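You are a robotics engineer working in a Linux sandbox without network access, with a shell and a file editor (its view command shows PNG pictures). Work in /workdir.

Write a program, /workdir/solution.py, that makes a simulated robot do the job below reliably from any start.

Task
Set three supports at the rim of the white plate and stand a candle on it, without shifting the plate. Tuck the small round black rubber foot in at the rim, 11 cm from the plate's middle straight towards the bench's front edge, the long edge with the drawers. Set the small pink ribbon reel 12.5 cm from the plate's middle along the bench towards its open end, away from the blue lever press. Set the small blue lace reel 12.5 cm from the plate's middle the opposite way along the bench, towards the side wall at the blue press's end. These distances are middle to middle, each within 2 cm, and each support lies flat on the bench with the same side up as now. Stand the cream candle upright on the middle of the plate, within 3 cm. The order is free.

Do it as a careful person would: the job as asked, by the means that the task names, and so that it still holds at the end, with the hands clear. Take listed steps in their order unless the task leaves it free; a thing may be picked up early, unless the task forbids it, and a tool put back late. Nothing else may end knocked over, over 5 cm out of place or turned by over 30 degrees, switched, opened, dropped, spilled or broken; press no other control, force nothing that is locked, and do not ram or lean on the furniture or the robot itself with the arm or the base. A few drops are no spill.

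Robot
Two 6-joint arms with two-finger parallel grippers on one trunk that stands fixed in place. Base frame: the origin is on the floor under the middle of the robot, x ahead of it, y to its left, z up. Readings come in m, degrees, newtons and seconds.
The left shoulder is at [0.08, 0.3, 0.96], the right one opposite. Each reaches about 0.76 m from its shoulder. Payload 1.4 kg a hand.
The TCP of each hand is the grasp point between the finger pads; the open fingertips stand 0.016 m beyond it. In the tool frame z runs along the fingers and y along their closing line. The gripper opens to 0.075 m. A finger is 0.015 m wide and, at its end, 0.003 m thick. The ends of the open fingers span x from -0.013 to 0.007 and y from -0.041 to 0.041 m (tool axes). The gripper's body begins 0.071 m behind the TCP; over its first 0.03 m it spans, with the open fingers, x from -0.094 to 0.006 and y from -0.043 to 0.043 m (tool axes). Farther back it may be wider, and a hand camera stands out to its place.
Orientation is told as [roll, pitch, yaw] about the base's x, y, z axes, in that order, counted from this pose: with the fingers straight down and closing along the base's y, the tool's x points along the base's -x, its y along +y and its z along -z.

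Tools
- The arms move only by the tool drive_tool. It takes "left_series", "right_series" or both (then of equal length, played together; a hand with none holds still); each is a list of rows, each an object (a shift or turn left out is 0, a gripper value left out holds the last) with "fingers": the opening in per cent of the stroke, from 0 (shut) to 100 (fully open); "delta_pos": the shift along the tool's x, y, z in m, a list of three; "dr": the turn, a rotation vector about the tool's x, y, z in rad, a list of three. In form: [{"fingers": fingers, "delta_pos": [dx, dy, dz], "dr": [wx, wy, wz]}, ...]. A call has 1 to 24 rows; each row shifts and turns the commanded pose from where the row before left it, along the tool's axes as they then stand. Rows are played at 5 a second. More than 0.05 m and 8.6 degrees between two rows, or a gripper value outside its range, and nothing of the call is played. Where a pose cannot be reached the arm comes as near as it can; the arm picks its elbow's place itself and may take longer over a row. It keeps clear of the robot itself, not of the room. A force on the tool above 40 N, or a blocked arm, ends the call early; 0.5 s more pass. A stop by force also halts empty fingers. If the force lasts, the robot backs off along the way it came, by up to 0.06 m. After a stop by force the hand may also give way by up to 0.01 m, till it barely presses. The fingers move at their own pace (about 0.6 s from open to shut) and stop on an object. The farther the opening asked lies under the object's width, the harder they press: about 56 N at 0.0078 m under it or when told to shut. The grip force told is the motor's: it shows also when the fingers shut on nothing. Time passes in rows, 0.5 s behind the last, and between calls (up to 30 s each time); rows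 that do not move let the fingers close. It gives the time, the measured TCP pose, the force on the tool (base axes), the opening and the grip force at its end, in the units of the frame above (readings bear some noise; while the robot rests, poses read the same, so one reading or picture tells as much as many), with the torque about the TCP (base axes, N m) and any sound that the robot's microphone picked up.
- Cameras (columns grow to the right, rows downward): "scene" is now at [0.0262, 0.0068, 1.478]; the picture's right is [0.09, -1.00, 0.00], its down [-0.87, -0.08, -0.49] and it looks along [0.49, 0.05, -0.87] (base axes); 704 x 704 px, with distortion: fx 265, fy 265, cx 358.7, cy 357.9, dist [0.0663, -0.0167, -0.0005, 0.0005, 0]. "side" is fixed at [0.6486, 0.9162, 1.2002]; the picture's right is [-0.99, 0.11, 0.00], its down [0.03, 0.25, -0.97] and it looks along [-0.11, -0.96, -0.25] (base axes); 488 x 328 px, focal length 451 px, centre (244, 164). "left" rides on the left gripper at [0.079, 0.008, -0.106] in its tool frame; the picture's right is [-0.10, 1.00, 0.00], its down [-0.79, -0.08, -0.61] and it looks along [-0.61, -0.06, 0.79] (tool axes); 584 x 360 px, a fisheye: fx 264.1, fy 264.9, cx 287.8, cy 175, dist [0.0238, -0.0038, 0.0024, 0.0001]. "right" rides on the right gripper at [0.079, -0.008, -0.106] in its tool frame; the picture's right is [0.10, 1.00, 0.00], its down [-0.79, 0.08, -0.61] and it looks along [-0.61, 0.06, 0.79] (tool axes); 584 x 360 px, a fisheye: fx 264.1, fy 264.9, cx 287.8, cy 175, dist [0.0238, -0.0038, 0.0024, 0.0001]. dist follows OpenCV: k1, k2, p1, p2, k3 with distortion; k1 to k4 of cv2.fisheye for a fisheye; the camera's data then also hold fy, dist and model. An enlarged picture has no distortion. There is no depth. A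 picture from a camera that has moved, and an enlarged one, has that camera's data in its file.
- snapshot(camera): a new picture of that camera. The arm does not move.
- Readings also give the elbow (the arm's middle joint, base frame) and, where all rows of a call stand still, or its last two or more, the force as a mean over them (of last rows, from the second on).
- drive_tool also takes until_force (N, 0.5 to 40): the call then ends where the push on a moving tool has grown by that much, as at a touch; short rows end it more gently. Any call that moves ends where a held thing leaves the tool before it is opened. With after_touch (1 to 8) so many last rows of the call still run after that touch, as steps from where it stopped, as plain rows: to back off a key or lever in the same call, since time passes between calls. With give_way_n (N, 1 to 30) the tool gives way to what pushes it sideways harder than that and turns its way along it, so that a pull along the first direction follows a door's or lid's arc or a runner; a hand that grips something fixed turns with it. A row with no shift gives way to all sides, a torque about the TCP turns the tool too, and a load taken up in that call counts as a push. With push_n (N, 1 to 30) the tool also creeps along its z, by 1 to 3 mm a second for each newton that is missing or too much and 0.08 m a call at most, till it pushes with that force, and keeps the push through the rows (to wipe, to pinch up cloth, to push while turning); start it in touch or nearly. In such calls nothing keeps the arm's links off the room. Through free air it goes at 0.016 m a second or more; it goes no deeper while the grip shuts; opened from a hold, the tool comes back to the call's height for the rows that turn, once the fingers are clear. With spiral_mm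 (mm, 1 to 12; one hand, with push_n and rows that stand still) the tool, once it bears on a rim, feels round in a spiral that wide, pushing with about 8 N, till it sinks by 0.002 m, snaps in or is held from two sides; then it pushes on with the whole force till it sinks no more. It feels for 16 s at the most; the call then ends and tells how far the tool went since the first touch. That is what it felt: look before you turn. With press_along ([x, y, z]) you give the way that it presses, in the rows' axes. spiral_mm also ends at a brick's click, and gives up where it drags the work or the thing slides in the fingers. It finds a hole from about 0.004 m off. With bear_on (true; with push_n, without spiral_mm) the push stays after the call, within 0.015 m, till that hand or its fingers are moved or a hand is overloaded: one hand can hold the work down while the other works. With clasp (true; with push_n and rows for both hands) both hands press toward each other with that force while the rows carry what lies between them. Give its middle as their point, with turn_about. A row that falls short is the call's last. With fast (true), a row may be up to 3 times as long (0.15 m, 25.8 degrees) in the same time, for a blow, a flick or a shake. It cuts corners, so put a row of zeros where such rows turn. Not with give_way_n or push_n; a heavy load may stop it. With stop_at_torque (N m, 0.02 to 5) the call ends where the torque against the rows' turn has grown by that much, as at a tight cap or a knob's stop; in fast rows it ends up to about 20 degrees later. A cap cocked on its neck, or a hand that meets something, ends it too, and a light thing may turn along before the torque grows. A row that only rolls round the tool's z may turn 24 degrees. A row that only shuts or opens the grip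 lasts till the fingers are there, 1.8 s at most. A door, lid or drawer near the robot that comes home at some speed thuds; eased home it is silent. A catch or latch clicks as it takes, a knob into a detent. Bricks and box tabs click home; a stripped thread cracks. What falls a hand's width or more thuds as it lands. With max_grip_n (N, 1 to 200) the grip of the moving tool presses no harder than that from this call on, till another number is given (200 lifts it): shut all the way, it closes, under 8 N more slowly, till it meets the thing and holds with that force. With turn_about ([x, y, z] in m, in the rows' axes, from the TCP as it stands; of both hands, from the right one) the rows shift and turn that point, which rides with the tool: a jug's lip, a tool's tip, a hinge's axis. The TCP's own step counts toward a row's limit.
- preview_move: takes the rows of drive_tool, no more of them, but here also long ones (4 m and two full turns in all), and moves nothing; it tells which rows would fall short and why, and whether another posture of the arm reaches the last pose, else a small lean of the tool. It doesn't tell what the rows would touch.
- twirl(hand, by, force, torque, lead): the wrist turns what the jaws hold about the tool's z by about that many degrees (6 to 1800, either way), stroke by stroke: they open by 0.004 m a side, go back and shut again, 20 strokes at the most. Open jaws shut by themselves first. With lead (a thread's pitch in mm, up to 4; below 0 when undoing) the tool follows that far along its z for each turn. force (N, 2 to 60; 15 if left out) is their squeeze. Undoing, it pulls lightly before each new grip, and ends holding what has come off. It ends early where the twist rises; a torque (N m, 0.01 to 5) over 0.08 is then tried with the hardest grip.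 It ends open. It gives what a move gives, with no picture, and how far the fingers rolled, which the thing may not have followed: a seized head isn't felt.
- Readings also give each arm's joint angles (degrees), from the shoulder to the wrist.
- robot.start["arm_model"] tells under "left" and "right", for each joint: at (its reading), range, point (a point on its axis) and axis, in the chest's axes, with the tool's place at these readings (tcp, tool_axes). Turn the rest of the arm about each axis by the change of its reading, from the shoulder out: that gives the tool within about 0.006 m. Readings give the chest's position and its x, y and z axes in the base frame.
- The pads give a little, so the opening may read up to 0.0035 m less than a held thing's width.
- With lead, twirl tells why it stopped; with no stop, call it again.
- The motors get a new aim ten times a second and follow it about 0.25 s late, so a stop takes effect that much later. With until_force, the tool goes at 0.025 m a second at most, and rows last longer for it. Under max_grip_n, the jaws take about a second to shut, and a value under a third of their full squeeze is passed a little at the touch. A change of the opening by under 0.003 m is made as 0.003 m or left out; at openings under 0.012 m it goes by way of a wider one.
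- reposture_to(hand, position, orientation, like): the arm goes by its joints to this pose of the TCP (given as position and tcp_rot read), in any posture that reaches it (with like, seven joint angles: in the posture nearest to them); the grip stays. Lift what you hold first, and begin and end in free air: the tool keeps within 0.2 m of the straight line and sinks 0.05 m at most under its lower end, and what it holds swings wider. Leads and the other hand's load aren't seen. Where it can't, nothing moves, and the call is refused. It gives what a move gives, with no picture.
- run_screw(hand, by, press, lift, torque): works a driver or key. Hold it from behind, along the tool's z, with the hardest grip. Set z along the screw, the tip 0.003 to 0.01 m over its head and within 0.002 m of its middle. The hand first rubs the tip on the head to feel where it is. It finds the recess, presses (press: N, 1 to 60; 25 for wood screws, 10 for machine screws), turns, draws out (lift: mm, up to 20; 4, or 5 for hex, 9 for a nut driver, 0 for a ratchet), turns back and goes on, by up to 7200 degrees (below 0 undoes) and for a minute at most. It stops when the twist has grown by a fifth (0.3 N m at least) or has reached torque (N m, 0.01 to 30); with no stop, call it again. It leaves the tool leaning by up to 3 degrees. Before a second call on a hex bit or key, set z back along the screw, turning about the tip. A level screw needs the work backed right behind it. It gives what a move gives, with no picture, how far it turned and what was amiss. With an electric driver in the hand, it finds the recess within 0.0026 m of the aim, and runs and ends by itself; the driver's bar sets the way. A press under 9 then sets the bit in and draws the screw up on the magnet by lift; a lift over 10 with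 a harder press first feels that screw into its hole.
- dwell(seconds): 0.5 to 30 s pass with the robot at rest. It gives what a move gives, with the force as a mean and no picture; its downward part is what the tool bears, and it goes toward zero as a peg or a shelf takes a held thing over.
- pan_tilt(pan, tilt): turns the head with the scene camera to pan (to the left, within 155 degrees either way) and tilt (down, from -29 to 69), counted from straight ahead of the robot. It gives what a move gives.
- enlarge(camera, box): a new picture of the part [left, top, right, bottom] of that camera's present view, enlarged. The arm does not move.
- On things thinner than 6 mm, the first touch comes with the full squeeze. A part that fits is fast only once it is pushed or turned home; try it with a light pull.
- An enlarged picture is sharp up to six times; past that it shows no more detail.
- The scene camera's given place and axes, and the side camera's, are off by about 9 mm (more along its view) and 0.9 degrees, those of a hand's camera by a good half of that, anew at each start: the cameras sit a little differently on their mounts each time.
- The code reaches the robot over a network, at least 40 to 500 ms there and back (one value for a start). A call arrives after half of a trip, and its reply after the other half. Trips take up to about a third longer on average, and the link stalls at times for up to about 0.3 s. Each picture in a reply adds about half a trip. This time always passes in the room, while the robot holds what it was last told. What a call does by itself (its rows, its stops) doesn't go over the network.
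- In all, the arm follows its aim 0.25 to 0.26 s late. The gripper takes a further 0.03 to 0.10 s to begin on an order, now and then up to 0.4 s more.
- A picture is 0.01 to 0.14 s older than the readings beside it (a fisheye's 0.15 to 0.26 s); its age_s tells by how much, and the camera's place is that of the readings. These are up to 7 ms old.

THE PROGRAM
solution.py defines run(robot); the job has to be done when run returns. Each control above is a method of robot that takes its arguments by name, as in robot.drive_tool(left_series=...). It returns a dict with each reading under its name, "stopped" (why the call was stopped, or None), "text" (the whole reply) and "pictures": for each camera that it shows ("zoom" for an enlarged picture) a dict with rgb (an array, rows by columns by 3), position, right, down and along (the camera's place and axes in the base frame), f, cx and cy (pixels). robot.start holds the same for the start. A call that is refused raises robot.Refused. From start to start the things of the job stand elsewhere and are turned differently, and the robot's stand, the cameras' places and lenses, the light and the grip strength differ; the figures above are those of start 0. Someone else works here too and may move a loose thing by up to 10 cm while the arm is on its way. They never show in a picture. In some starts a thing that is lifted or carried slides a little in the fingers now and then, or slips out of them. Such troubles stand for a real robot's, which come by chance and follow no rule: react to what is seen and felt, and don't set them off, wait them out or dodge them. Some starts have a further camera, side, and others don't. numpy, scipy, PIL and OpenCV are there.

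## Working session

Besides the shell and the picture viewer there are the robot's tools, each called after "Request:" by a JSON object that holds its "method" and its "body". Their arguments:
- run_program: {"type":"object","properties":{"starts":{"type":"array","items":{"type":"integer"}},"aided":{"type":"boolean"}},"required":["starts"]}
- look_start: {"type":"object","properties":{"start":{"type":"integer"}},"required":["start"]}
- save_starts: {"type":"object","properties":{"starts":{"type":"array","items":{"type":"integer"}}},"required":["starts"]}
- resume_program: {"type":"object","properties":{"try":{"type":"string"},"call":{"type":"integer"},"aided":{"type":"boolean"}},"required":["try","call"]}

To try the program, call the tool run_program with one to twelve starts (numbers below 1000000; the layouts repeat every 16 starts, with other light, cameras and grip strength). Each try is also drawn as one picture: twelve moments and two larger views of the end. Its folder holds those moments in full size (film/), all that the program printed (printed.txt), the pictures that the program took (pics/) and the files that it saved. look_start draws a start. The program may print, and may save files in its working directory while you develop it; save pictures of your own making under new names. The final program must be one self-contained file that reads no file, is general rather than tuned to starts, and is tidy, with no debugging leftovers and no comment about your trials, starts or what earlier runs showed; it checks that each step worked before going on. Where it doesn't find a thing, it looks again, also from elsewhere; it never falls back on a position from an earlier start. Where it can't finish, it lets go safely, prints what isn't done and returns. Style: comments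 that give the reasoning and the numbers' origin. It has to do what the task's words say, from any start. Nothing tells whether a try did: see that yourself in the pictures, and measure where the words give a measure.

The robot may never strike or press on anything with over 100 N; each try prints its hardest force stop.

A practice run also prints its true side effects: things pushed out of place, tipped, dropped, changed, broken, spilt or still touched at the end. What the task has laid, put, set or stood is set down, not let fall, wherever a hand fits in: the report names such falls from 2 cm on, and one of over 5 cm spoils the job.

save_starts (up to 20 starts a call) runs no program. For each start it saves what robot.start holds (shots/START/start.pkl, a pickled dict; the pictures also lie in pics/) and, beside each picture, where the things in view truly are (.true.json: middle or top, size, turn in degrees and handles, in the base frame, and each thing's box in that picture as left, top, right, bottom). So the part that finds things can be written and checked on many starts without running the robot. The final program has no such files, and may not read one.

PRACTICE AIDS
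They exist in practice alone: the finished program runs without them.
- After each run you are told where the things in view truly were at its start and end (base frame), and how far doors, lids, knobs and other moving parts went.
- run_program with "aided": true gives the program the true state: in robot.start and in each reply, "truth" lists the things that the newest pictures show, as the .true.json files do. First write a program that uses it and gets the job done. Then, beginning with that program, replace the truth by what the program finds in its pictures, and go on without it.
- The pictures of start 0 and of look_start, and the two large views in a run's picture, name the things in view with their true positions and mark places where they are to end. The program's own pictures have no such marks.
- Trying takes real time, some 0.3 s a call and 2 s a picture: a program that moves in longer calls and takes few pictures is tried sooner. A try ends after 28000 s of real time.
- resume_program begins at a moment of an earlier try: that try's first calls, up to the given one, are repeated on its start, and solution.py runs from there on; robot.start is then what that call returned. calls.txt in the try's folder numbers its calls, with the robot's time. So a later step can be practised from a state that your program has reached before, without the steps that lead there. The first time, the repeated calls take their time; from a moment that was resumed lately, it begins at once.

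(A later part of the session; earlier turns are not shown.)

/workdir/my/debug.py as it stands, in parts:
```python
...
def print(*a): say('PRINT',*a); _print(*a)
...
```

Request:
{"method": "run_program", "body": {"starts": [53,54,55,56,57,58,59,60,61,62,63,64], "aided": false}}

```text
start 53: the program ran to its end; ended at 281 s after 255 calls; force stops 0; side effects: none; picture: runs/018_start53/film.png
truly, at the start (base frame, m): rubber foot middle [0.496, -0.344, 0.864], turned 171.0 degrees; bench front edge top [0.405, -0.382, 0.86], turned -90.0 degrees; ribbon reel middle [0.423, 0.363, 0.87], turned 116.0 degrees; bench top top [0.805, -0.382, 0.86], turned -90.0 degrees; lace reel middle [0.442, -0.255, 0.87], turned 144.0 degrees; candle middle [0.448, 0.219, 0.91], turned -68.0 degrees; plate middle [0.548, -0.012, 0.872], turned -90.0 degrees; laundry soap bar middle [0.36, -0.43, 0.877], turned -90.0 degrees; battery tester contact arm middle [0.418, -0.535, 0.956], turned to 95.0 degrees (shut 0.0, open 95.0); battery tester middle [0.403, -0.57, 0.902], turned -90.0 degrees; middle bench drawer middle [0.472, -0.382, 0.722], slid to 0.0 (shut 0.0, open 0.328); left bench drawer middle [0.472, 0.124, 0.721], slid to 0.0 (shut 0.0, open 0.328); rechargeable battery middle [0.613, -0.456, 0.871], turned 17.0 degrees; rechargeable battery middle [0.608, -0.54, 0.871], turned -174.0 degrees; rechargeable battery middle [0.626, -0.498, 0.871], turned -76.0 degrees; battery tray middle [0.64, -0.5, 0.87], turned -90.0 degrees
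truly, at the end (base frame, m): rubber foot middle [0.427, -0.012, 0.864], turned 176.0 degrees; bench front edge top [0.405, -0.382, 0.86], turned -90.0 degrees; ribbon reel middle [0.548, 0.118, 0.87], turned 45.0 degrees; bench top top [0.805, -0.382, 0.86], turned -90.0 degrees; lace reel middle [0.548, -0.142, 0.87], turned -142.0 degrees; candle middle [0.548, -0.012, 0.915], turned -89.0 degrees; plate middle [0.548, -0.012, 0.872], turned -90.0 degrees; battery tester contact arm middle [0.418, -0.535, 0.956], turned to 95.0 degrees (shut 0.0, open 95.0); battery tester test button middle [0.388, -0.59, 0.877], slid to -0.0 (shut 0.0, open 0.002); battery tester middle [0.403, -0.57, 0.902], turned -90.0 degrees; laundry soap bar middle [0.36, -0.43, 0.877], turned -90.0 degrees; rolled socks middle [0.586, -0.67, 0.883]; rechargeable battery middle [0.608, -0.54, 0.871], turned -174.0 degrees; rechargeable battery middle [0.613, -0.456, 0.871], turned 17.0 degrees; checked tea towel middle [0.422, -0.902, 0.861], its own corners [[0.299, -0.776, 0.861], [0.295, -1.015, 0.861], [0.536, -1.022, 0.861], [0.541, -0.783, 0.861]], 100% lying open; rechargeable battery middle [0.626, -0.498, 0.871], turned -76.0 degrees
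truly, parts that move: battery tester contact arm turns from 0 (shut) to 95 (open) degrees: 95 at the start, 95 to 95 on the way, 95 at the end; middle bench drawer slides from 0 (shut) to 328 (open) mm: 0 at the start, 0 to 0 on the way, 0 at the end; left bench drawer slides from 0 (shut) to 328 (open) mm: 0 at the start, 0 to 0 on the way, 0 at the end; battery tester test button slides from 0 (shut) to 2 (open) mm: -0 at the start, -0 to -0 on the way, -0 at the end; kitchen scale tare button slides from 0 (shut) to 2 (open) mm: -0 at the start, -0 to -0 on the way, -0 at the end; wind-up lantern power switch slides from 0 (shut) to 12 (open) mm: -0 at the start, -0 to -0 on the way, -0 at the end
Setback: the ribbon reel is not where it was.

start 54: the simulator could not run this start; take another

start 55: the program ran to its end; ended at 294 s after 243 calls; force stops 0; side effects: none; picture: runs/018_start55/film.png
truly, at the start (base frame, m): rubber foot middle [0.452, -0.438, 0.864], turned 14.0 degrees; bench front edge top [0.405, -0.332, 0.86], turned -90.0 degrees; ribbon reel middle [0.412, 0.099, 0.87], turned 108.0 degrees; bench top top [0.805, -0.332, 0.86], turned -90.0 degrees; lace reel middle [0.447, -0.34, 0.87], turned 92.0 degrees; candle middle [0.481, 0.255, 0.91], turned 64.0 degrees; plate middle [0.558, -0.176, 0.872], turned -90.0 degrees; laundry soap bar middle [0.36, -0.505, 0.877], turned -90.0 degrees; battery tester middle [0.403, -0.645, 0.902], turned -90.0 degrees; battery tester contact arm middle [0.418, -0.61, 0.956], turned to 95.0 degrees (shut 0.0, open 95.0); left bench drawer middle [0.472, 0.174, 0.721], slid to 0.0 (shut 0.0, open 0.328); checked tea towel middle [0.422, -0.852, 0.861],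 its own corners [[0.299, -0.726, 0.861], [0.295, -0.965, 0.861], [0.536, -0.972, 0.861], [0.541, -0.733, 0.861]], 100% lying open; rolled socks middle [0.586, -0.62, 0.883]; rechargeable battery middle [0.608, -0.49, 0.871], turned -174.0 degrees; right bench drawer middle [0.472, -0.839, 0.721], slid to 0.0 (shut 0.0, open 0.328); press stud middle [0.59, -0.758, 0.866], turned -90.0 degrees
truly, at the end (base frame, m): rubber foot middle [0.44, -0.18, 0.864], turned 67.0 degrees; bench front edge top [0.405, -0.332, 0.86], turned -90.0 degrees; ribbon reel middle [0.56, -0.044, 0.87], turned 47.0 degrees; bench top top [0.805, -0.332, 0.86], turned -90.0 degrees; lace reel middle [0.559, -0.309, 0.87], turned 161.0 degrees; candle middle [0.565, -0.173, 0.915], turned 34.0 degrees; plate middle [0.558, -0.176, 0.872], turned -90.0 degrees; battery tester contact arm middle [0.418, -0.61, 0.956], turned to 95.0 degrees (shut 0.0, open 95.0); laundry soap bar middle [0.36, -0.505, 0.877], turned -90.0 degrees; battery tester test button middle [0.388, -0.665, 0.877], slid to -0.0 (shut 0.0, open 0.002); battery tester middle [0.403, -0.645, 0.902], turned -90.0 degrees; checked tea towel middle [0.422, -0.852, 0.861], its own corners [[0.299, -0.726, 0.861], [0.295, -0.965, 0.861], [0.536, -0.972, 0.861], [0.541, -0.733, 0.861]], 100% lying open; rolled socks middle [0.586, -0.62, 0.883]; rechargeable battery middle [0.608, -0.49, 0.871], turned -174.0 degrees; press stud middle [0.59, -0.758, 0.866], turned -90.0 degrees; rechargeable battery middle [0.626, -0.448, 0.871], turned -76.0 degrees
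truly, parts that move: battery tester contact arm turns from 0 (shut) to 95 (open) degrees: 95 at the start, 95 to 95 on the way, 95 at the end; left bench drawer slides from 0 (shut) to 328 (open) mm: 0 at the start, 0 to 0 on the way, 0 at the end; right bench drawer slides from 0 (shut) to 328 (open) mm: 0 at the start, 0 to 0 on the way, 0 at the end; middle bench drawer slides from 0 (shut) to 328 (open) mm: 0 at the start, 0 to 0 on the way, 0 at the end; battery tester test button slides from 0 (shut) to 2 (open) mm: -0 at the start, -0 to -0 on the way, -0 at the end; kitchen scale tare button slides from 0 (shut) to 2 (open) mm: -0 at the start, -0 to -0 on the way, -0 at the end; clothes peg jaw turns from 0 (shut) to 17 (open) degrees: -0 at the start, -0 to -0 on the way, -0 at the end; wind-up lantern power switch slides from 0 (shut) to 12 (open) mm: -0 at the start, -0 to -0 on the way, -0 at the end

start 56: the program ran to its end; ended at 322 s after 261 calls; force stops 0; side effects: none; picture: runs/018_start56/film.png
truly, at the start (base frame, m): rubber foot middle [0.585, -0.31, 0.864], turned 158.0 degrees; bench front edge top [0.505, -0.332, 0.86], turned -90.0 degrees; ribbon reel middle [0.576, 0.267, 0.87], turned 92.0 degrees; bench top top [0.905, -0.332, 0.86], turned -90.0 degrees; lace reel middle [0.439, -0.334, 0.87], turned -166.0 degrees; candle middle [0.566, 0.345, 0.91], turned -59.0 degrees; plate middle [0.664, -0.04, 0.872], turned -90.0 degrees; laundry soap bar middle [0.46, -0.432, 0.877], turned -90.0 degrees; middle bench drawer middle [0.572, -0.332, 0.722], slid to 0.0 (shut 0.0, open 0.328); battery tester contact arm middle [0.518, -0.537, 0.956], turned to 95.0 degrees (shut 0.0, open 95.0); left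 bench drawer middle [0.572, 0.174, 0.721], slid to 0.0 (shut 0.0, open 0.328); battery tester middle [0.503, -0.572, 0.902], turned -90.0 degrees; battery tester test button middle [0.488, -0.592, 0.877], slid to -0.0 (shut 0.0, open 0.002); rechargeable battery middle [0.713, -0.406, 0.871], turned 17.0 degrees; rechargeable battery middle [0.726, -0.448, 0.871], turned -76.0 degrees; rechargeable battery middle [0.708, -0.49, 0.871], turned -174.0 degrees
truly, at the end (base frame, m): rubber foot middle [0.544, -0.043, 0.864], turned 160.0 degrees; bench front edge top [0.505, -0.332, 0.86], turned -90.0 degrees; ribbon reel middle [0.664, 0.095, 0.87], turned 61.0 degrees; bench top top [0.905, -0.332, 0.86], turned -90.0 degrees; lace reel middle [0.664, -0.175, 0.87], turned -58.0 degrees; candle middle [0.662, -0.043, 0.915], turned -97.0 degrees; plate middle [0.664, -0.04, 0.872], turned -90.0 degrees; battery tester contact arm middle [0.518, -0.537, 0.956], turned to 95.0 degrees (shut 0.0, open 95.0); battery tester test button middle [0.488, -0.592, 0.877], slid to -0.0 (shut 0.0, open 0.002); battery tester middle [0.503, -0.572, 0.902], turned -90.0 degrees; laundry soap bar middle [0.46, -0.432, 0.877], turned -90.0 degrees; checked tea towel middle [0.522, -0.852, 0.861], its own corners [[0.399, -0.726, 0.861], [0.395, -0.965, 0.861], [0.636, -0.972, 0.861], [0.641, -0.733, 0.861]], 100% lying open; rolled socks middle [0.686, -0.62, 0.883]
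truly, parts that move: middle bench drawer slides from 0 (shut) to 328 (open) mm: 0 at the start, 0 to 0 on the way, 0 at the end; battery tester contact arm turns from 0 (shut) to 95 (open) degrees: 95 at the start, 95 to 95 on the way, 95 at the end; left bench drawer slides from 0 (shut) to 328 (open) mm: 0 at the start, 0 to 0 on the way, 0 at the end; battery tester test button slides from 0 (shut) to 2 (open) mm: -0 at the start, -0 to -0 on the way, -0 at the end; kitchen scale tare button slides from 0 (shut) to 2 (open) mm: -0 at the start, -0 to -0 on the way, -0 at the end; clothes peg jaw turns from 0 (shut) to 17 (open) degrees: -0 at the start, -0 to -0 on the way, -0 at the end; wind-up lantern power switch slides from 0 (shut) to 12 (open) mm: -0 at the start, -0 to -0 on the way, -0 at the end; clothes peg jaw turns from 0 (shut) to 17 (open) degrees: -0 at the start, -0 to -0 on the way, -0 at the end

start 57: the program ran to its end; ended at 289 s after 247 calls; force stops 0; side effects: none; picture: runs/018_start57/film.png
truly, at the start (base frame, m): rubber foot middle [0.529, -0.304, 0.864], turned -80.0 degrees; bench front edge top [0.455, -0.332, 0.86], turned -90.0 degrees; ribbon reel middle [0.39, 0.169, 0.87], turned 45.0 degrees; bench top top [0.855, -0.332, 0.86], turned -90.0 degrees; lace reel middle [0.448, -0.191, 0.87], turned -50.0 degrees; candle middle [0.53, 0.314, 0.91], turned 69.0 degrees; plate middle [0.598, -0.098, 0.872], turned -90.0 degrees; battery tester test button middle [0.438, -0.591, 0.877], slid to -0.0 (shut 0.0, open 0.002); battery tester middle [0.453, -0.571, 0.902], turned -90.0 degrees; laundry soap bar middle [0.41, -0.431, 0.877], turned -90.0 degrees; battery tester contact arm middle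 [0.468, -0.536, 0.956], turned to 95.0 degrees (shut 0.0, open 95.0); left bench drawer middle [0.522, 0.174, 0.721], slid to 0.0 (shut 0.0, open 0.328); checked tea towel middle [0.472, -0.852, 0.861], its own corners [[0.349, -0.726, 0.861], [0.345, -0.965, 0.861], [0.586, -0.972, 0.861], [0.591, -0.733, 0.861]], 100% lying open; rolled socks middle [0.636, -0.62, 0.883]; middle bench drawer middle [0.522, -0.332, 0.722], slid to 0.0 (shut 0.0, open 0.328); rechargeable battery middle [0.658, -0.49, 0.871], turned -174.0 degrees
truly, at the end (base frame, m): rubber foot middle [0.478, -0.1, 0.864], turned -78.0 degrees; bench front edge top [0.455, -0.332, 0.86], turned -90.0 degrees; ribbon reel middle [0.598, 0.033, 0.87], turned -49.0 degrees; bench top top [0.855, -0.332, 0.86], turned -90.0 degrees; lace reel middle [0.597, -0.228, 0.87], turned -3.0 degrees; candle middle [0.597, -0.094, 0.915], turned 31.0 degrees; plate middle [0.598, -0.098, 0.872], turned -90.0 degrees; battery tester contact arm middle [0.468, -0.536, 0.956], turned to 95.0 degrees (shut 0.0, open 95.0); battery tester test button middle [0.438, -0.591, 0.877], slid to -0.0 (shut 0.0, open 0.002); battery tester middle [0.453, -0.571, 0.902], turned -90.0 degrees; laundry soap bar middle [0.41, -0.431, 0.877], turned -90.0 degrees; checked tea towel middle [0.472, -0.852, 0.861], its own corners [[0.349, -0.726, 0.861], [0.345, -0.965, 0.861], [0.586, -0.972, 0.861], [0.591, -0.733, 0.861]], 100% lying open; rolled socks middle [0.636, -0.62, 0.883]; rechargeable battery middle [0.658, -0.49, 0.871], turned -174.0 degrees
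truly, parts that move: battery tester test button slides from 0 (shut) to 2 (open) mm: -0 at the start, -0 to -0 on the way, -0 at the end; battery tester contact arm turns from 0 (shut) to 95 (open) degrees: 95 at the start, 95 to 95 on the way, 95 at the end; left bench drawer slides from 0 (shut) to 328 (open) mm: 0 at the start, 0 to 0 on the way, 0 at the end; middle bench drawer slides from 0 (shut) to 328 (open) mm: 0 at the start, 0 to 0 on the way, 0 at the end; right bench drawer slides from 0 (shut) to 328 (open) mm: 0 at the start, 0 to 0 on the way, 0 at the end; clothes peg jaw turns from 0 (shut) to 17 (open) degrees: -0 at the start, -0 to -0 on the way, -0 at the end; kitchen scale tare button slides from 0 (shut) to 2 (open) mm: -0 at the start, -0 to -0 on the way, -0 at the end; wind-up lantern power switch slides from 0 (shut) to 12 (open) mm: -0 at the start, -0 to -0 on the way, -0 at the end

start 58: the program ran to its end; ended at 329 s after 245 calls; force stops 0; side effects: none; picture: runs/018_start58/film.png
truly, at the start (base frame, m): rubber foot middle [0.549, -0.303, 0.864], turned -29.0 degrees; bench front edge top [0.505, -0.332, 0.86], turned -90.0 degrees; ribbon reel middle [0.481, 0.309, 0.87], turned -122.0 degrees; bench top top [0.905, -0.332, 0.86], turned -90.0 degrees; lace reel middle [0.606, -0.205, 0.87], turned 31.0 degrees; candle middle [0.62, 0.386, 0.91], turned 131.0 degrees; plate middle [0.648, 0.075, 0.872], turned -90.0 degrees; battery tester test button middle [0.488, -0.511, 0.877], slid to -0.0 (shut 0.0, open 0.002); battery tester middle [0.503, -0.491, 0.902], turned -90.0 degrees; battery tester contact arm middle [0.518, -0.456, 0.956], turned to 95.0 degrees (shut 0.0, open 95.0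); laundry soap bar middle [0.46, -0.351, 0.877], turned -90.0 degrees; left bench drawer middle [0.572, 0.174, 0.721], slid to 0.0 (shut 0.0, open 0.328); middle bench drawer middle [0.572, -0.332, 0.722], slid to 0.0 (shut 0.0, open 0.328); rolled socks middle [0.686, -0.62, 0.883]; rechargeable battery middle [0.708, -0.49, 0.871], turned -174.0 degrees; rechargeable battery middle [0.713, -0.406, 0.871], turned 17.0 degrees
truly, at the end (base frame, m): rubber foot middle [0.529, 0.074, 0.864], turned 27.0 degrees; bench front edge top [0.505, -0.332, 0.86], turned -90.0 degrees; ribbon reel middle [0.646, 0.209, 0.87], turned -171.0 degrees; bench top top [0.905, -0.332, 0.86], turned -90.0 degrees; lace reel middle [0.65, -0.059, 0.87], turned 71.0 degrees; candle middle [0.651, 0.073, 0.915], turned 100.0 degrees; plate middle [0.648, 0.075, 0.872], turned -90.0 degrees; battery tester test button middle [0.488, -0.511, 0.877], slid to -0.0 (shut 0.0, open 0.002); battery tester contact arm middle [0.518, -0.456, 0.956], turned to 95.0 degrees (shut 0.0, open 95.0); battery tester middle [0.503, -0.491, 0.902], turned -90.0 degrees; laundry soap bar middle [0.46, -0.351, 0.877], turned -90.0 degrees; checked tea towel middle [0.522, -0.852, 0.861], its own corners [[0.399, -0.726, 0.861], [0.395, -0.965, 0.861], [0.636, -0.972, 0.861], [0.641, -0.733, 0.861]], 100% lying open; rolled socks middle [0.686, -0.62, 0.883]
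truly, parts that move: battery tester test button slides from 0 (shut) to 2 (open) mm: -0 at the start, -0 to -0 on the way, -0 at the end; battery tester contact arm turns from 0 (shut) to 95 (open) degrees: 95 at the start, 95 to 95 on the way, 95 at the end; left bench drawer slides from 0 (shut) to 328 (open) mm: 0 at the start, 0 to 0 on the way, 0 at the end; middle bench drawer slides from 0 (shut) to 328 (open) mm: 0 at the start, 0 to 0 on the way, 0 at the end; kitchen scale tare button slides from 0 (shut) to 2 (open) mm: -0 at the start, -0 to -0 on the way, -0 at the end; wind-up lantern power switch slides from 0 (shut) to 12 (open) mm: -0 at the start, -0 to -0 on the way, -0 at the end

start 59: the program ran to its end; ended at 265 s after 237 calls; force stops 0; side effects: none; picture: runs/018_start59/film.png
truly, at the start (base frame, m): rubber foot middle [0.491, -0.292, 0.864], turned -21.0 degrees; bench front edge top [0.405, -0.332, 0.86], turned -90.0 degrees; ribbon reel middle [0.401, 0.239, 0.87], turned -124.0 degrees; bench top top [0.805, -0.332, 0.86], turned -90.0 degrees; lace reel middle [0.528, -0.141, 0.87], turned 109.0 degrees; candle middle [0.448, 0.394, 0.91], turned -171.0 degrees; plate middle [0.575, 0.036, 0.872], turned -90.0 degrees; laundry soap bar middle [0.358, -0.363, 0.877], turned -94.0 degrees; battery tester middle [0.403, -0.5, 0.902], turned -90.0 degrees; battery tester contact arm middle [0.418, -0.465, 0.956], turned to 95.0 degrees (shut 0.0, open 95.0); left bench drawer middle [0.472, 0.174, 0.721], slid to 0.0 (shut 0.0, open 0.328); middle bench drawer middle [0.472, -0.332, 0.722], slid to 0.0 (shut 0.0, open 0.328); rechargeable battery middle [0.608, -0.49, 0.871], turned -174.0 degrees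; rechargeable battery middle [0.613, -0.406, 0.871], turned 17.0 degrees; rechargeable battery middle [0.626, -0.448, 0.871], turned -76.0 degrees; rolled socks middle [0.586, -0.62, 0.883]
truly, at the end (base frame, m): rubber foot middle [0.457, 0.031, 0.864], turned -7.0 degrees; bench front edge top [0.405, -0.332, 0.86], turned -90.0 degrees; ribbon reel middle [0.577, 0.165, 0.87], turned 152.0 degrees; bench top top [0.805, -0.332, 0.86], turned -90.0 degrees; lace reel middle [0.576, -0.093, 0.87], turned 167.0 degrees; candle middle [0.572, 0.041, 0.915], turned 149.0 degrees; plate middle [0.575, 0.036, 0.872], turned -90.0 degrees; battery tester contact arm middle [0.418, -0.465, 0.956], turned to 95.0 degrees (shut 0.0, open 95.0); battery tester test button middle [0.388, -0.52, 0.877], slid to -0.0 (shut 0.0, open 0.002); battery tester middle [0.403, -0.5, 0.902], turned -90.0 degrees; laundry soap bar middle [0.358, -0.363, 0.877], turned -94.0 degrees; checked tea towel middle [0.422, -0.852, 0.861], its own corners [[0.299, -0.726, 0.861], [0.295, -0.965, 0.861], [0.536, -0.972, 0.861], [0.541, -0.733, 0.861]], 100% lying open; rolled socks middle [0.586, -0.62, 0.883]; rechargeable battery middle [0.608, -0.49, 0.871], turned -174.0 degrees; press stud middle [0.59, -0.758, 0.866], turned -90.0 degrees; rechargeable battery middle [0.626, -0.448, 0.871], turned -76.0 degrees
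truly, parts that move: battery tester contact arm turns from 0 (shut) to 95 (open) degrees: 95 at the start, 95 to 95 on the way, 95 at the end; left bench drawer slides from 0 (shut) to 328 (open) mm: 0 at the start, 0 to 0 on the way, 0 at the end; middle bench drawer slides from 0 (shut) to 328 (open) mm: 0 at the start, 0 to 0 on the way, 0 at the end; battery tester test button slides from 0 (shut) to 2 (open) mm: -0 at the start, -0 to -0 on the way, -0 at the end; kitchen scale tare button slides from 0 (shut) to 2 (open) mm: -0 at the start, -0 to -0 on the way, -0 at the end; wind-up lantern power switch slides from 0 (shut) to 12 (open) mm: -0 at the start, -0 to -0 on the way, -0 at the end; battery charger power switch slides from 0 (shut) to 12 (open) mm: 0 at the start, 0 to 0 on the way, 0 at the end; wind-up lantern crank turns from 0 (shut) to 360 (open) degrees: -0 at the start, -0 to -0 on the way, -0 at the end

start 60: the program ran to its end; ended at 280 s after 261 calls; force stops 0; side effects: none; picture: runs/018_start60/film.png
truly, at the start (base frame, m): rubber foot middle [0.547, -0.267, 0.864], turned 38.0 degrees; bench front edge top [0.505, -0.332, 0.86], turned -90.0 degrees; ribbon reel middle [0.55, 0.136, 0.87], turned 121.0 degrees; bench top top [0.905, -0.332, 0.86], turned -90.0 degrees; lace reel middle [0.483, -0.384, 0.87], turned -4.0 degrees; candle middle [0.547, 0.339, 0.91], turned -106.0 degrees; plate middle [0.666, -0.109, 0.872], turned -90.0 degrees; laundry soap bar middle [0.432, -0.47, 0.877], turned -90.0 degrees; battery tester test button middle [0.46, -0.63, 0.877], slid to -0.0 (shut 0.0, open 0.002); battery tester middle [0.475, -0.61, 0.902], turned -90.0 degrees; battery tester contact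 arm middle [0.49, -0.575, 0.956], turned to 95.0 degrees (shut 0.0, open 95.0); left bench drawer middle [0.572, 0.174, 0.721], slid to 0.0 (shut 0.0, open 0.328); checked tea towel middle [0.522, -0.852, 0.861], its own corners [[0.399, -0.726, 0.861], [0.395, -0.965, 0.861], [0.636, -0.972, 0.861], [0.641, -0.733, 0.861]], 100% lying open; middle bench drawer middle [0.572, -0.332, 0.722], slid to 0.0 (shut 0.0, open 0.328); rolled socks middle [0.686, -0.62, 0.883]; rechargeable battery middle [0.708, -0.49, 0.871], turned -174.0 degrees
truly, at the end (base frame, m): rubber foot middle [0.545, -0.107, 0.864], turned 32.0 degrees; bench front edge top [0.505, -0.332, 0.86], turned -90.0 degrees; ribbon reel middle [0.666, 0.028, 0.87], turned 107.0 degrees; bench top top [0.905, -0.332, 0.86], turned -90.0 degrees; lace reel middle [0.665, -0.248, 0.87], turned 85.0 degrees; candle middle [0.665, -0.109, 0.915], turned -161.0 degrees; plate middle [0.666, -0.109, 0.872], turned -90.0 degrees; battery tester contact arm middle [0.49, -0.575, 0.956], turned to 95.0 degrees (shut 0.0, open 95.0); battery tester test button middle [0.46, -0.63, 0.877], slid to -0.0 (shut 0.0, open 0.002); laundry soap bar middle [0.432, -0.47, 0.877], turned -90.0 degrees; battery tester middle [0.475, -0.61, 0.902], turned -90.0 degrees; checked tea towel middle [0.522, -0.852, 0.861], its own corners [[0.399, -0.726, 0.861], [0.395, -0.965, 0.861], [0.636, -0.972, 0.861], [0.641, -0.733, 0.861]], 100% lying open; rolled socks middle [0.686, -0.62, 0.883]
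truly, parts that move: battery tester test button slides from 0 (shut) to 2 (open) mm: -0 at the start, -0 to -0 on the way, -0 at the end; battery tester contact arm turns from 0 (shut) to 95 (open) degrees: 95 at the start, 95 to 95 on the way, 95 at the end; left bench drawer slides from 0 (shut) to 328 (open) mm: 0 at the start, 0 to 0 on the way, 0 at the end; middle bench drawer slides from 0 (shut) to 328 (open) mm: 0 at the start, 0 to 0 on the way, 0 at the end; right bench drawer slides from 0 (shut) to 328 (open) mm: 0 at the start, 0 to 0 on the way, 0 at the end; kitchen scale tare button slides from 0 (shut) to 2 (open) mm: -0 at the start, -0 to -0 on the way, -0 at the end; clothes peg jaw turns from 0 (shut) to 17 (open) degrees: -0 at the start, -0 to -0 on the way, -0 at the end; clothes peg jaw turns from 0 (shut) to 17 (open) degrees: -0 at the start, -0 to -0 on the way, -0 at the end

start 61: the simulator could not run this start; take another

start 62: the program ran to its end; ended at 326 s after 259 calls; force stops 0; side effects: none; picture: runs/018_start62/film.png
truly, at the start (base frame, m): rubber foot middle [0.542, -0.352, 0.864], turned 88.0 degrees; bench front edge top [0.455, -0.332, 0.86], turned -90.0 degrees; ribbon reel middle [0.45, 0.26, 0.87], turned 111.0 degrees; bench top top [0.855, -0.332, 0.86], turned -90.0 degrees; lace reel middle [0.474, -0.325, 0.87], turned -117.0 degrees; candle middle [0.504, 0.433, 0.91], turned 147.0 degrees; plate middle [0.639, -0.007, 0.872], turned -90.0 degrees; laundry soap bar middle [0.41, -0.35, 0.877], turned -90.0 degrees; battery tester contact arm middle [0.468, -0.455, 0.956], turned to 95.0 degrees (shut 0.0, open 95.0); left bench drawer middle [0.522, 0.174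, 0.721], slid to 0.0 (shut 0.0, open 0.328); battery tester test button middle [0.438, -0.51, 0.877], slid to -0.0 (shut 0.0, open 0.002); battery tester middle [0.453, -0.49, 0.902], turned -90.0 degrees; middle bench drawer middle [0.522, -0.332, 0.722], slid to 0.0 (shut 0.0, open 0.328); rechargeable battery middle [0.663, -0.406, 0.871], turned 17.0 degrees; rechargeable battery middle [0.676, -0.448, 0.871], turned -76.0 degrees; rechargeable battery middle [0.658, -0.49, 0.871], turned -174.0 degrees
truly, at the end (base frame, m): rubber foot middle [0.52, -0.01, 0.864], turned 125.0 degrees; bench front edge top [0.455, -0.332, 0.86], turned -90.0 degrees; ribbon reel middle [0.64, 0.127, 0.87], turned 58.0 degrees; bench top top [0.855, -0.332, 0.86], turned -90.0 degrees; lace reel middle [0.641, -0.136, 0.87], turned 20.0 degrees; candle middle [0.641, -0.004, 0.915], turned 104.0 degrees; plate middle [0.639, -0.007, 0.872], turned -90.0 degrees; battery tester test button middle [0.438, -0.51, 0.877], slid to -0.0 (shut 0.0, open 0.002); battery tester contact arm middle [0.468, -0.455, 0.956], turned to 95.0 degrees (shut 0.0, open 95.0); battery tester middle [0.453, -0.49, 0.902], turned -90.0 degrees; laundry soap bar middle [0.406, -0.353, 0.877], turned -87.0 degrees; checked tea towel middle [0.472, -0.852, 0.861], its own corners [[0.349, -0.726, 0.861], [0.345, -0.965, 0.861], [0.586, -0.972, 0.861], [0.591, -0.733, 0.861]], 100% lying open; rolled socks middle [0.636, -0.62, 0.883]
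truly, parts that move: battery tester contact arm turns from 0 (shut) to 95 (open) degrees: 95 at the start, 95 to 95 on the way, 95 at the end; left bench drawer slides from 0 (shut) to 328 (open) mm: 0 at the start, 0 to 0 on the way, 0 at the end; battery tester test button slides from 0 (shut) to 2 (open) mm: -0 at the start, -0 to -0 on the way, -0 at the end; middle bench drawer slides from 0 (shut) to 328 (open) mm: 0 at the start, 0 to 0 on the way, 0 at the end; wind-up lantern power switch slides from 0 (shut) to 12 (open) mm: -0 at the start, -0 to -0 on the way, -0 at the end; kitchen scale tare button slides from 0 (shut) to 2 (open) mm: -0 at the start, -0 to -0 on the way, -0 at the end; clothes peg jaw turns from 0 (shut) to 17 (open) degrees: -0 at the start, -0 to -0 on the way, -0 at the end; clothes peg jaw turns from 0 (shut) to 17 (open) degrees: -0 at the start, -0 to -0 on the way, -0 at the end

start 63: the program ran to its end; ended at 313 s after 245 calls; force stops 0; side effects: none; picture: runs/018_start63/film.png
truly, at the start (base frame, m): rubber foot middle [0.537, -0.34, 0.864], turned -90.0 degrees; bench front edge top [0.455, -0.382, 0.86], turned -90.0 degrees; ribbon reel middle [0.481, 0.13, 0.87], turned -143.0 degrees; bench top top [0.855, -0.382, 0.86], turned -90.0 degrees; lace reel middle [0.371, -0.18, 0.87], turned -176.0 degrees; candle middle [0.548, 0.214, 0.91], turned -56.0 degrees; plate middle [0.633, -0.133, 0.872], turned -90.0 degrees; battery tester test button middle [0.438, -0.606, 0.877], slid to -0.0 (shut 0.0, open 0.002); battery tester middle [0.453, -0.586, 0.902], turned -90.0 degrees; laundry soap bar middle [0.41, -0.446, 0.877], turned -90.0 degrees; battery tester contact arm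 middle [0.468, -0.551, 0.956], turned to 95.0 degrees (shut 0.0, open 95.0); left bench drawer middle [0.522, 0.124, 0.721], slid to 0.0 (shut 0.0, open 0.328); middle bench drawer middle [0.522, -0.382, 0.722], slid to 0.0 (shut 0.0, open 0.328); rolled socks middle [0.636, -0.67, 0.883]; rechargeable battery middle [0.658, -0.54, 0.871], turned -174.0 degrees; checked tea towel middle [0.472, -0.902, 0.861], its own corners [[0.349, -0.776, 0.861], [0.345, -1.015, 0.861], [0.586, -1.022, 0.861], [0.591, -0.783, 0.861]], 100% lying open
truly, at the end (base frame, m): rubber foot middle [0.516, -0.135, 0.864], turned -88.0 degrees; bench front edge top [0.455, -0.382, 0.86], turned -90.0 degrees; ribbon reel middle [0.634, -0.001, 0.87], turned -170.0 degrees; bench top top [0.855, -0.382, 0.86], turned -90.0 degrees; lace reel middle [0.632, -0.267, 0.87], turned 173.0 degrees; candle middle [0.633, -0.129, 0.915], turned -79.0 degrees; plate middle [0.633, -0.133, 0.872], turned -90.0 degrees; battery tester contact arm middle [0.468, -0.551, 0.956], turned to 95.0 degrees (shut 0.0, open 95.0); battery tester test button middle [0.438, -0.606, 0.877], slid to -0.0 (shut 0.0, open 0.002); battery tester middle [0.453, -0.586, 0.902], turned -90.0 degrees; laundry soap bar middle [0.41, -0.446, 0.877], turned -90.0 degrees; rolled socks middle [0.636, -0.67, 0.883]; checked tea towel middle [0.472, -0.902, 0.861], its own corners [[0.349, -0.776, 0.861], [0.345, -1.015, 0.861], [0.586, -1.022, 0.861], [0.591, -0.783, 0.861]], 100% lying open; rechargeable battery middle [0.658, -0.54, 0.871], turned -174.0 degrees; rechargeable battery middle [0.663, -0.456, 0.871], turned 17.0 degrees; rechargeable battery middle [0.676, -0.498, 0.871], turned -76.0 degrees
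truly, parts that move: battery tester test button slides from 0 (shut) to 2 (open) mm: -0 at the start, -0 to -0 on the way, -0 at the end; battery tester contact arm turns from 0 (shut) to 95 (open) degrees: 95 at the start, 95 to 95 on the way, 95 at the end; left bench drawer slides from 0 (shut) to 328 (open) mm: 0 at the start, 0 to 0 on the way, 0 at the end; middle bench drawer slides from 0 (shut) to 328 (open) mm: 0 at the start, 0 to 0 on the way, 0 at the end; kitchen scale tare button slides from 0 (shut) to 2 (open) mm: -0 at the start, -0 to -0 on the way, -0 at the end; clothes peg jaw turns from 0 (shut) to 17 (open) degrees: -0 at the start, -0 to -0 on the way, -0 at the end; clothes peg jaw turns from 0 (shut) to 17 (open) degrees: -0 at the start, -0 to -0 on the way, -0 at the end; wind-up lantern power switch slides from 0 (shut) to 12 (open) mm: -0 at the start, -0 to -0 on the way, -0 at the end

start 64: the program ran to its end; ended at 348 s after 271 calls; force stops 0; side effects: none; picture: runs/018_start64/film.png
truly, at the start (base frame, m): rubber foot middle [0.575, -0.382, 0.864], turned 122.0 degrees; bench front edge top [0.505, -0.282, 0.86], turned -90.0 degrees; ribbon reel middle [0.468, 0.344, 0.87], turned 111.0 degrees; bench top top [0.905, -0.282, 0.86], turned -90.0 degrees; lace reel middle [0.479, -0.097, 0.87], turned 155.0 degrees; candle middle [0.564, 0.415, 0.91], turned 48.0 degrees; plate middle [0.651, 0.044, 0.872], turned -90.0 degrees; battery tester test button middle [0.488, -0.519, 0.877], slid to -0.0 (shut 0.0, open 0.002); battery tester middle [0.503, -0.499, 0.902], turned -90.0 degrees; battery tester contact arm middle [0.518, -0.464, 0.956], turned to 95.0 degrees (shut 0.0, open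 95.0); laundry soap bar middle [0.46, -0.359, 0.877], turned -90.0 degrees; left bench drawer middle [0.572, 0.224, 0.721], slid to 0.0 (shut 0.0, open 0.328); checked tea towel middle [0.522, -0.802, 0.861], its own corners [[0.399, -0.676, 0.861], [0.395, -0.915, 0.861], [0.636, -0.922, 0.861], [0.641, -0.683, 0.861]], 100% lying open; rolled socks middle [0.686, -0.57, 0.883]; middle bench drawer middle [0.572, -0.282, 0.722], slid to 0.0 (shut 0.0, open 0.328); rechargeable battery middle [0.708, -0.44, 0.871], turned -174.0 degrees
truly, at the end (base frame, m): rubber foot middle [0.532, 0.044, 0.864], turned 168.0 degrees; bench front edge top [0.505, -0.282, 0.86], turned -90.0 degrees; ribbon reel middle [0.648, 0.177, 0.87], turned 52.0 degrees; bench top top [0.905, -0.282, 0.86], turned -90.0 degrees; lace reel middle [0.648, -0.091, 0.87], turned 178.0 degrees; candle middle [0.652, 0.045, 0.915], turned 10.0 degrees; plate middle [0.651, 0.044, 0.872], turned -90.0 degrees; battery tester test button middle [0.488, -0.519, 0.877], slid to -0.0 (shut 0.0, open 0.002); battery tester contact arm middle [0.518, -0.464, 0.956], turned to 95.0 degrees (shut 0.0, open 95.0); battery tester middle [0.503, -0.499, 0.902], turned -90.0 degrees; laundry soap bar middle [0.46, -0.359, 0.877], turned -90.0 degrees; checked tea towel middle [0.522, -0.802, 0.861], its own corners [[0.399, -0.676, 0.861], [0.395, -0.915, 0.861], [0.636, -0.922, 0.861], [0.641, -0.683, 0.861]], 100% lying open; rolled socks middle [0.686, -0.57, 0.883]
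truly, parts that move: battery tester test button slides from 0 (shut) to 2 (open) mm: -0 at the start, -0 to -0 on the way, -0 at the end; battery tester contact arm turns from 0 (shut) to 95 (open) degrees: 95 at the start, 95 to 95 on the way, 95 at the end; left bench drawer slides from 0 (shut) to 328 (open) mm: 0 at the start, 0 to 0 on the way, 0 at the end; middle bench drawer slides from 0 (shut) to 328 (open) mm: 0 at the start, 0 to 0 on the way, 0 at the end; right bench drawer slides from 0 (shut) to 328 (open) mm: 0 at the start, 0 to 0 on the way, 0 at the end; curtain rings drawer slides from 0 (shut) to 117 (open) mm: 0 at the start, 0 to 0 on the way, 0 at the end; kitchen scale tare button slides from 0 (shut) to 2 (open) mm: -0 at the start, -0 to -0 on the way, -0 at the end; clothes peg jaw turns from 0 (shut) to 17 (open) degrees: -0 at the start, -0 to -0 on the way, -0 at the end
Setback: the lace reel is not where it was.
```

```bash
cd /workdir && ls runs/018_start62 runs/018_start62/film && for d in runs/018_start*; do echo "$d: $(cat $d/printed.txt 2>/dev/null | tr '\n' '|')"; done; md5sum solution.py runs/018_start62/solution.py; python3 - <<'E'
import numpy as np
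# start: plate, foot, ribbon, lace, candle at the end
T={53:((.548,-.012),(.427,-.012),(.548,.118),(.548,-.142),(.548,-.012)),
55:((.558,-.176),(.44,-.18),(.56,-.044),(.559,-.309),(.565,-.173)),
56:((.664,-.04),(.544,-.043),(.664,.095),(.664,-.175),(.662,-.043)),
57:((.598,-.098),(.478,-.1),(.598,.033),(.597,-.228),(.597,-.094)),
58:((.648,.075),(.529,.074),(.646,.209),(.65,-.059),(.651,.073)),
59:((.575,.036),(.457,.031),(.577,.165),(.576,-.093),(.572,.041)),
60:((.666,-.109),(.545,-.107),(.666,.028),(.665,-.248),(.665,-.109)),
62:((.639,-.007),(.52,-.01),(.64,.127),(.641,-.136),(.641,-.004)),
63:((.633,-.133),(.516,-.135),(.634,-.001),(.632,-.267),(.633,-.129)),
64:((.651,.044),(.532,.044),(.648,.177),(.648,-.091),(.652,.045))}
off=np.array([(-.11,0),(0,.125),(0,-.125),(0,0)])
for s,v in T.items():
    v=np.array(v); print(s, 'foot/ribbon/lace/candle mm:', np.round(1000*np.linalg.norm(v[1:]-v[0]-off,axis=1),1))
E
```

```text
runs/018_start62:
calls.txt
film
film.png
pics
printed.txt
solution.py

runs/018_start62/film:
00_0s.png
01_37s.png
02_64s.png
03_91s.png
04_122s.png
05_158s.png
06_176s.png
07_223s.png
08_258s.png
09_296s.png
10_302s.png
11_326s.png
runs/018_start53: Setback: the ribbon reel is not where it was.|
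runs/018_start55: 
runs/018_start56: 
runs/018_start57: 
runs/018_start58: 
runs/018_start59: 
runs/018_start60: 
runs/018_start62: 
runs/018_start63: 
runs/018_start64: Setback: the lace reel is not where it was.|
db3eecb4e85da86f3df148502f9effd4  solution.py
db3eecb4e85da86f3df148502f9effd4  runs/018_start62/solution.py
53 foot/ribbon/lace/candle mm: [11.  5.  5.  0.]
55 foot/ribbon/lace/candle mm: [8.9 7.3 8.1 7.6]
56 foot/ribbon/lace/candle mm: [10.4 10.  10.   3.6]
57 foot/ribbon/lace/candle mm: [10.2  6.   5.1  4.1]
58 foot/ribbon/lace/candle mm: [9.1 9.2 9.2 3.6]
59 foot/ribbon/lace/candle mm: [9.4 4.5 4.1 5.8]
60 foot/ribbon/lace/candle mm: [11.2 12.  14.   1. ]
62 foot/ribbon/lace/candle mm: [9.5 9.1 4.5 3.6]
63 foot/ribbon/lace/candle mm: [7.3 7.1 9.1 4. ]
64 foot/ribbon/lace/candle mm: [ 9.   8.5 10.4  1.4]
```

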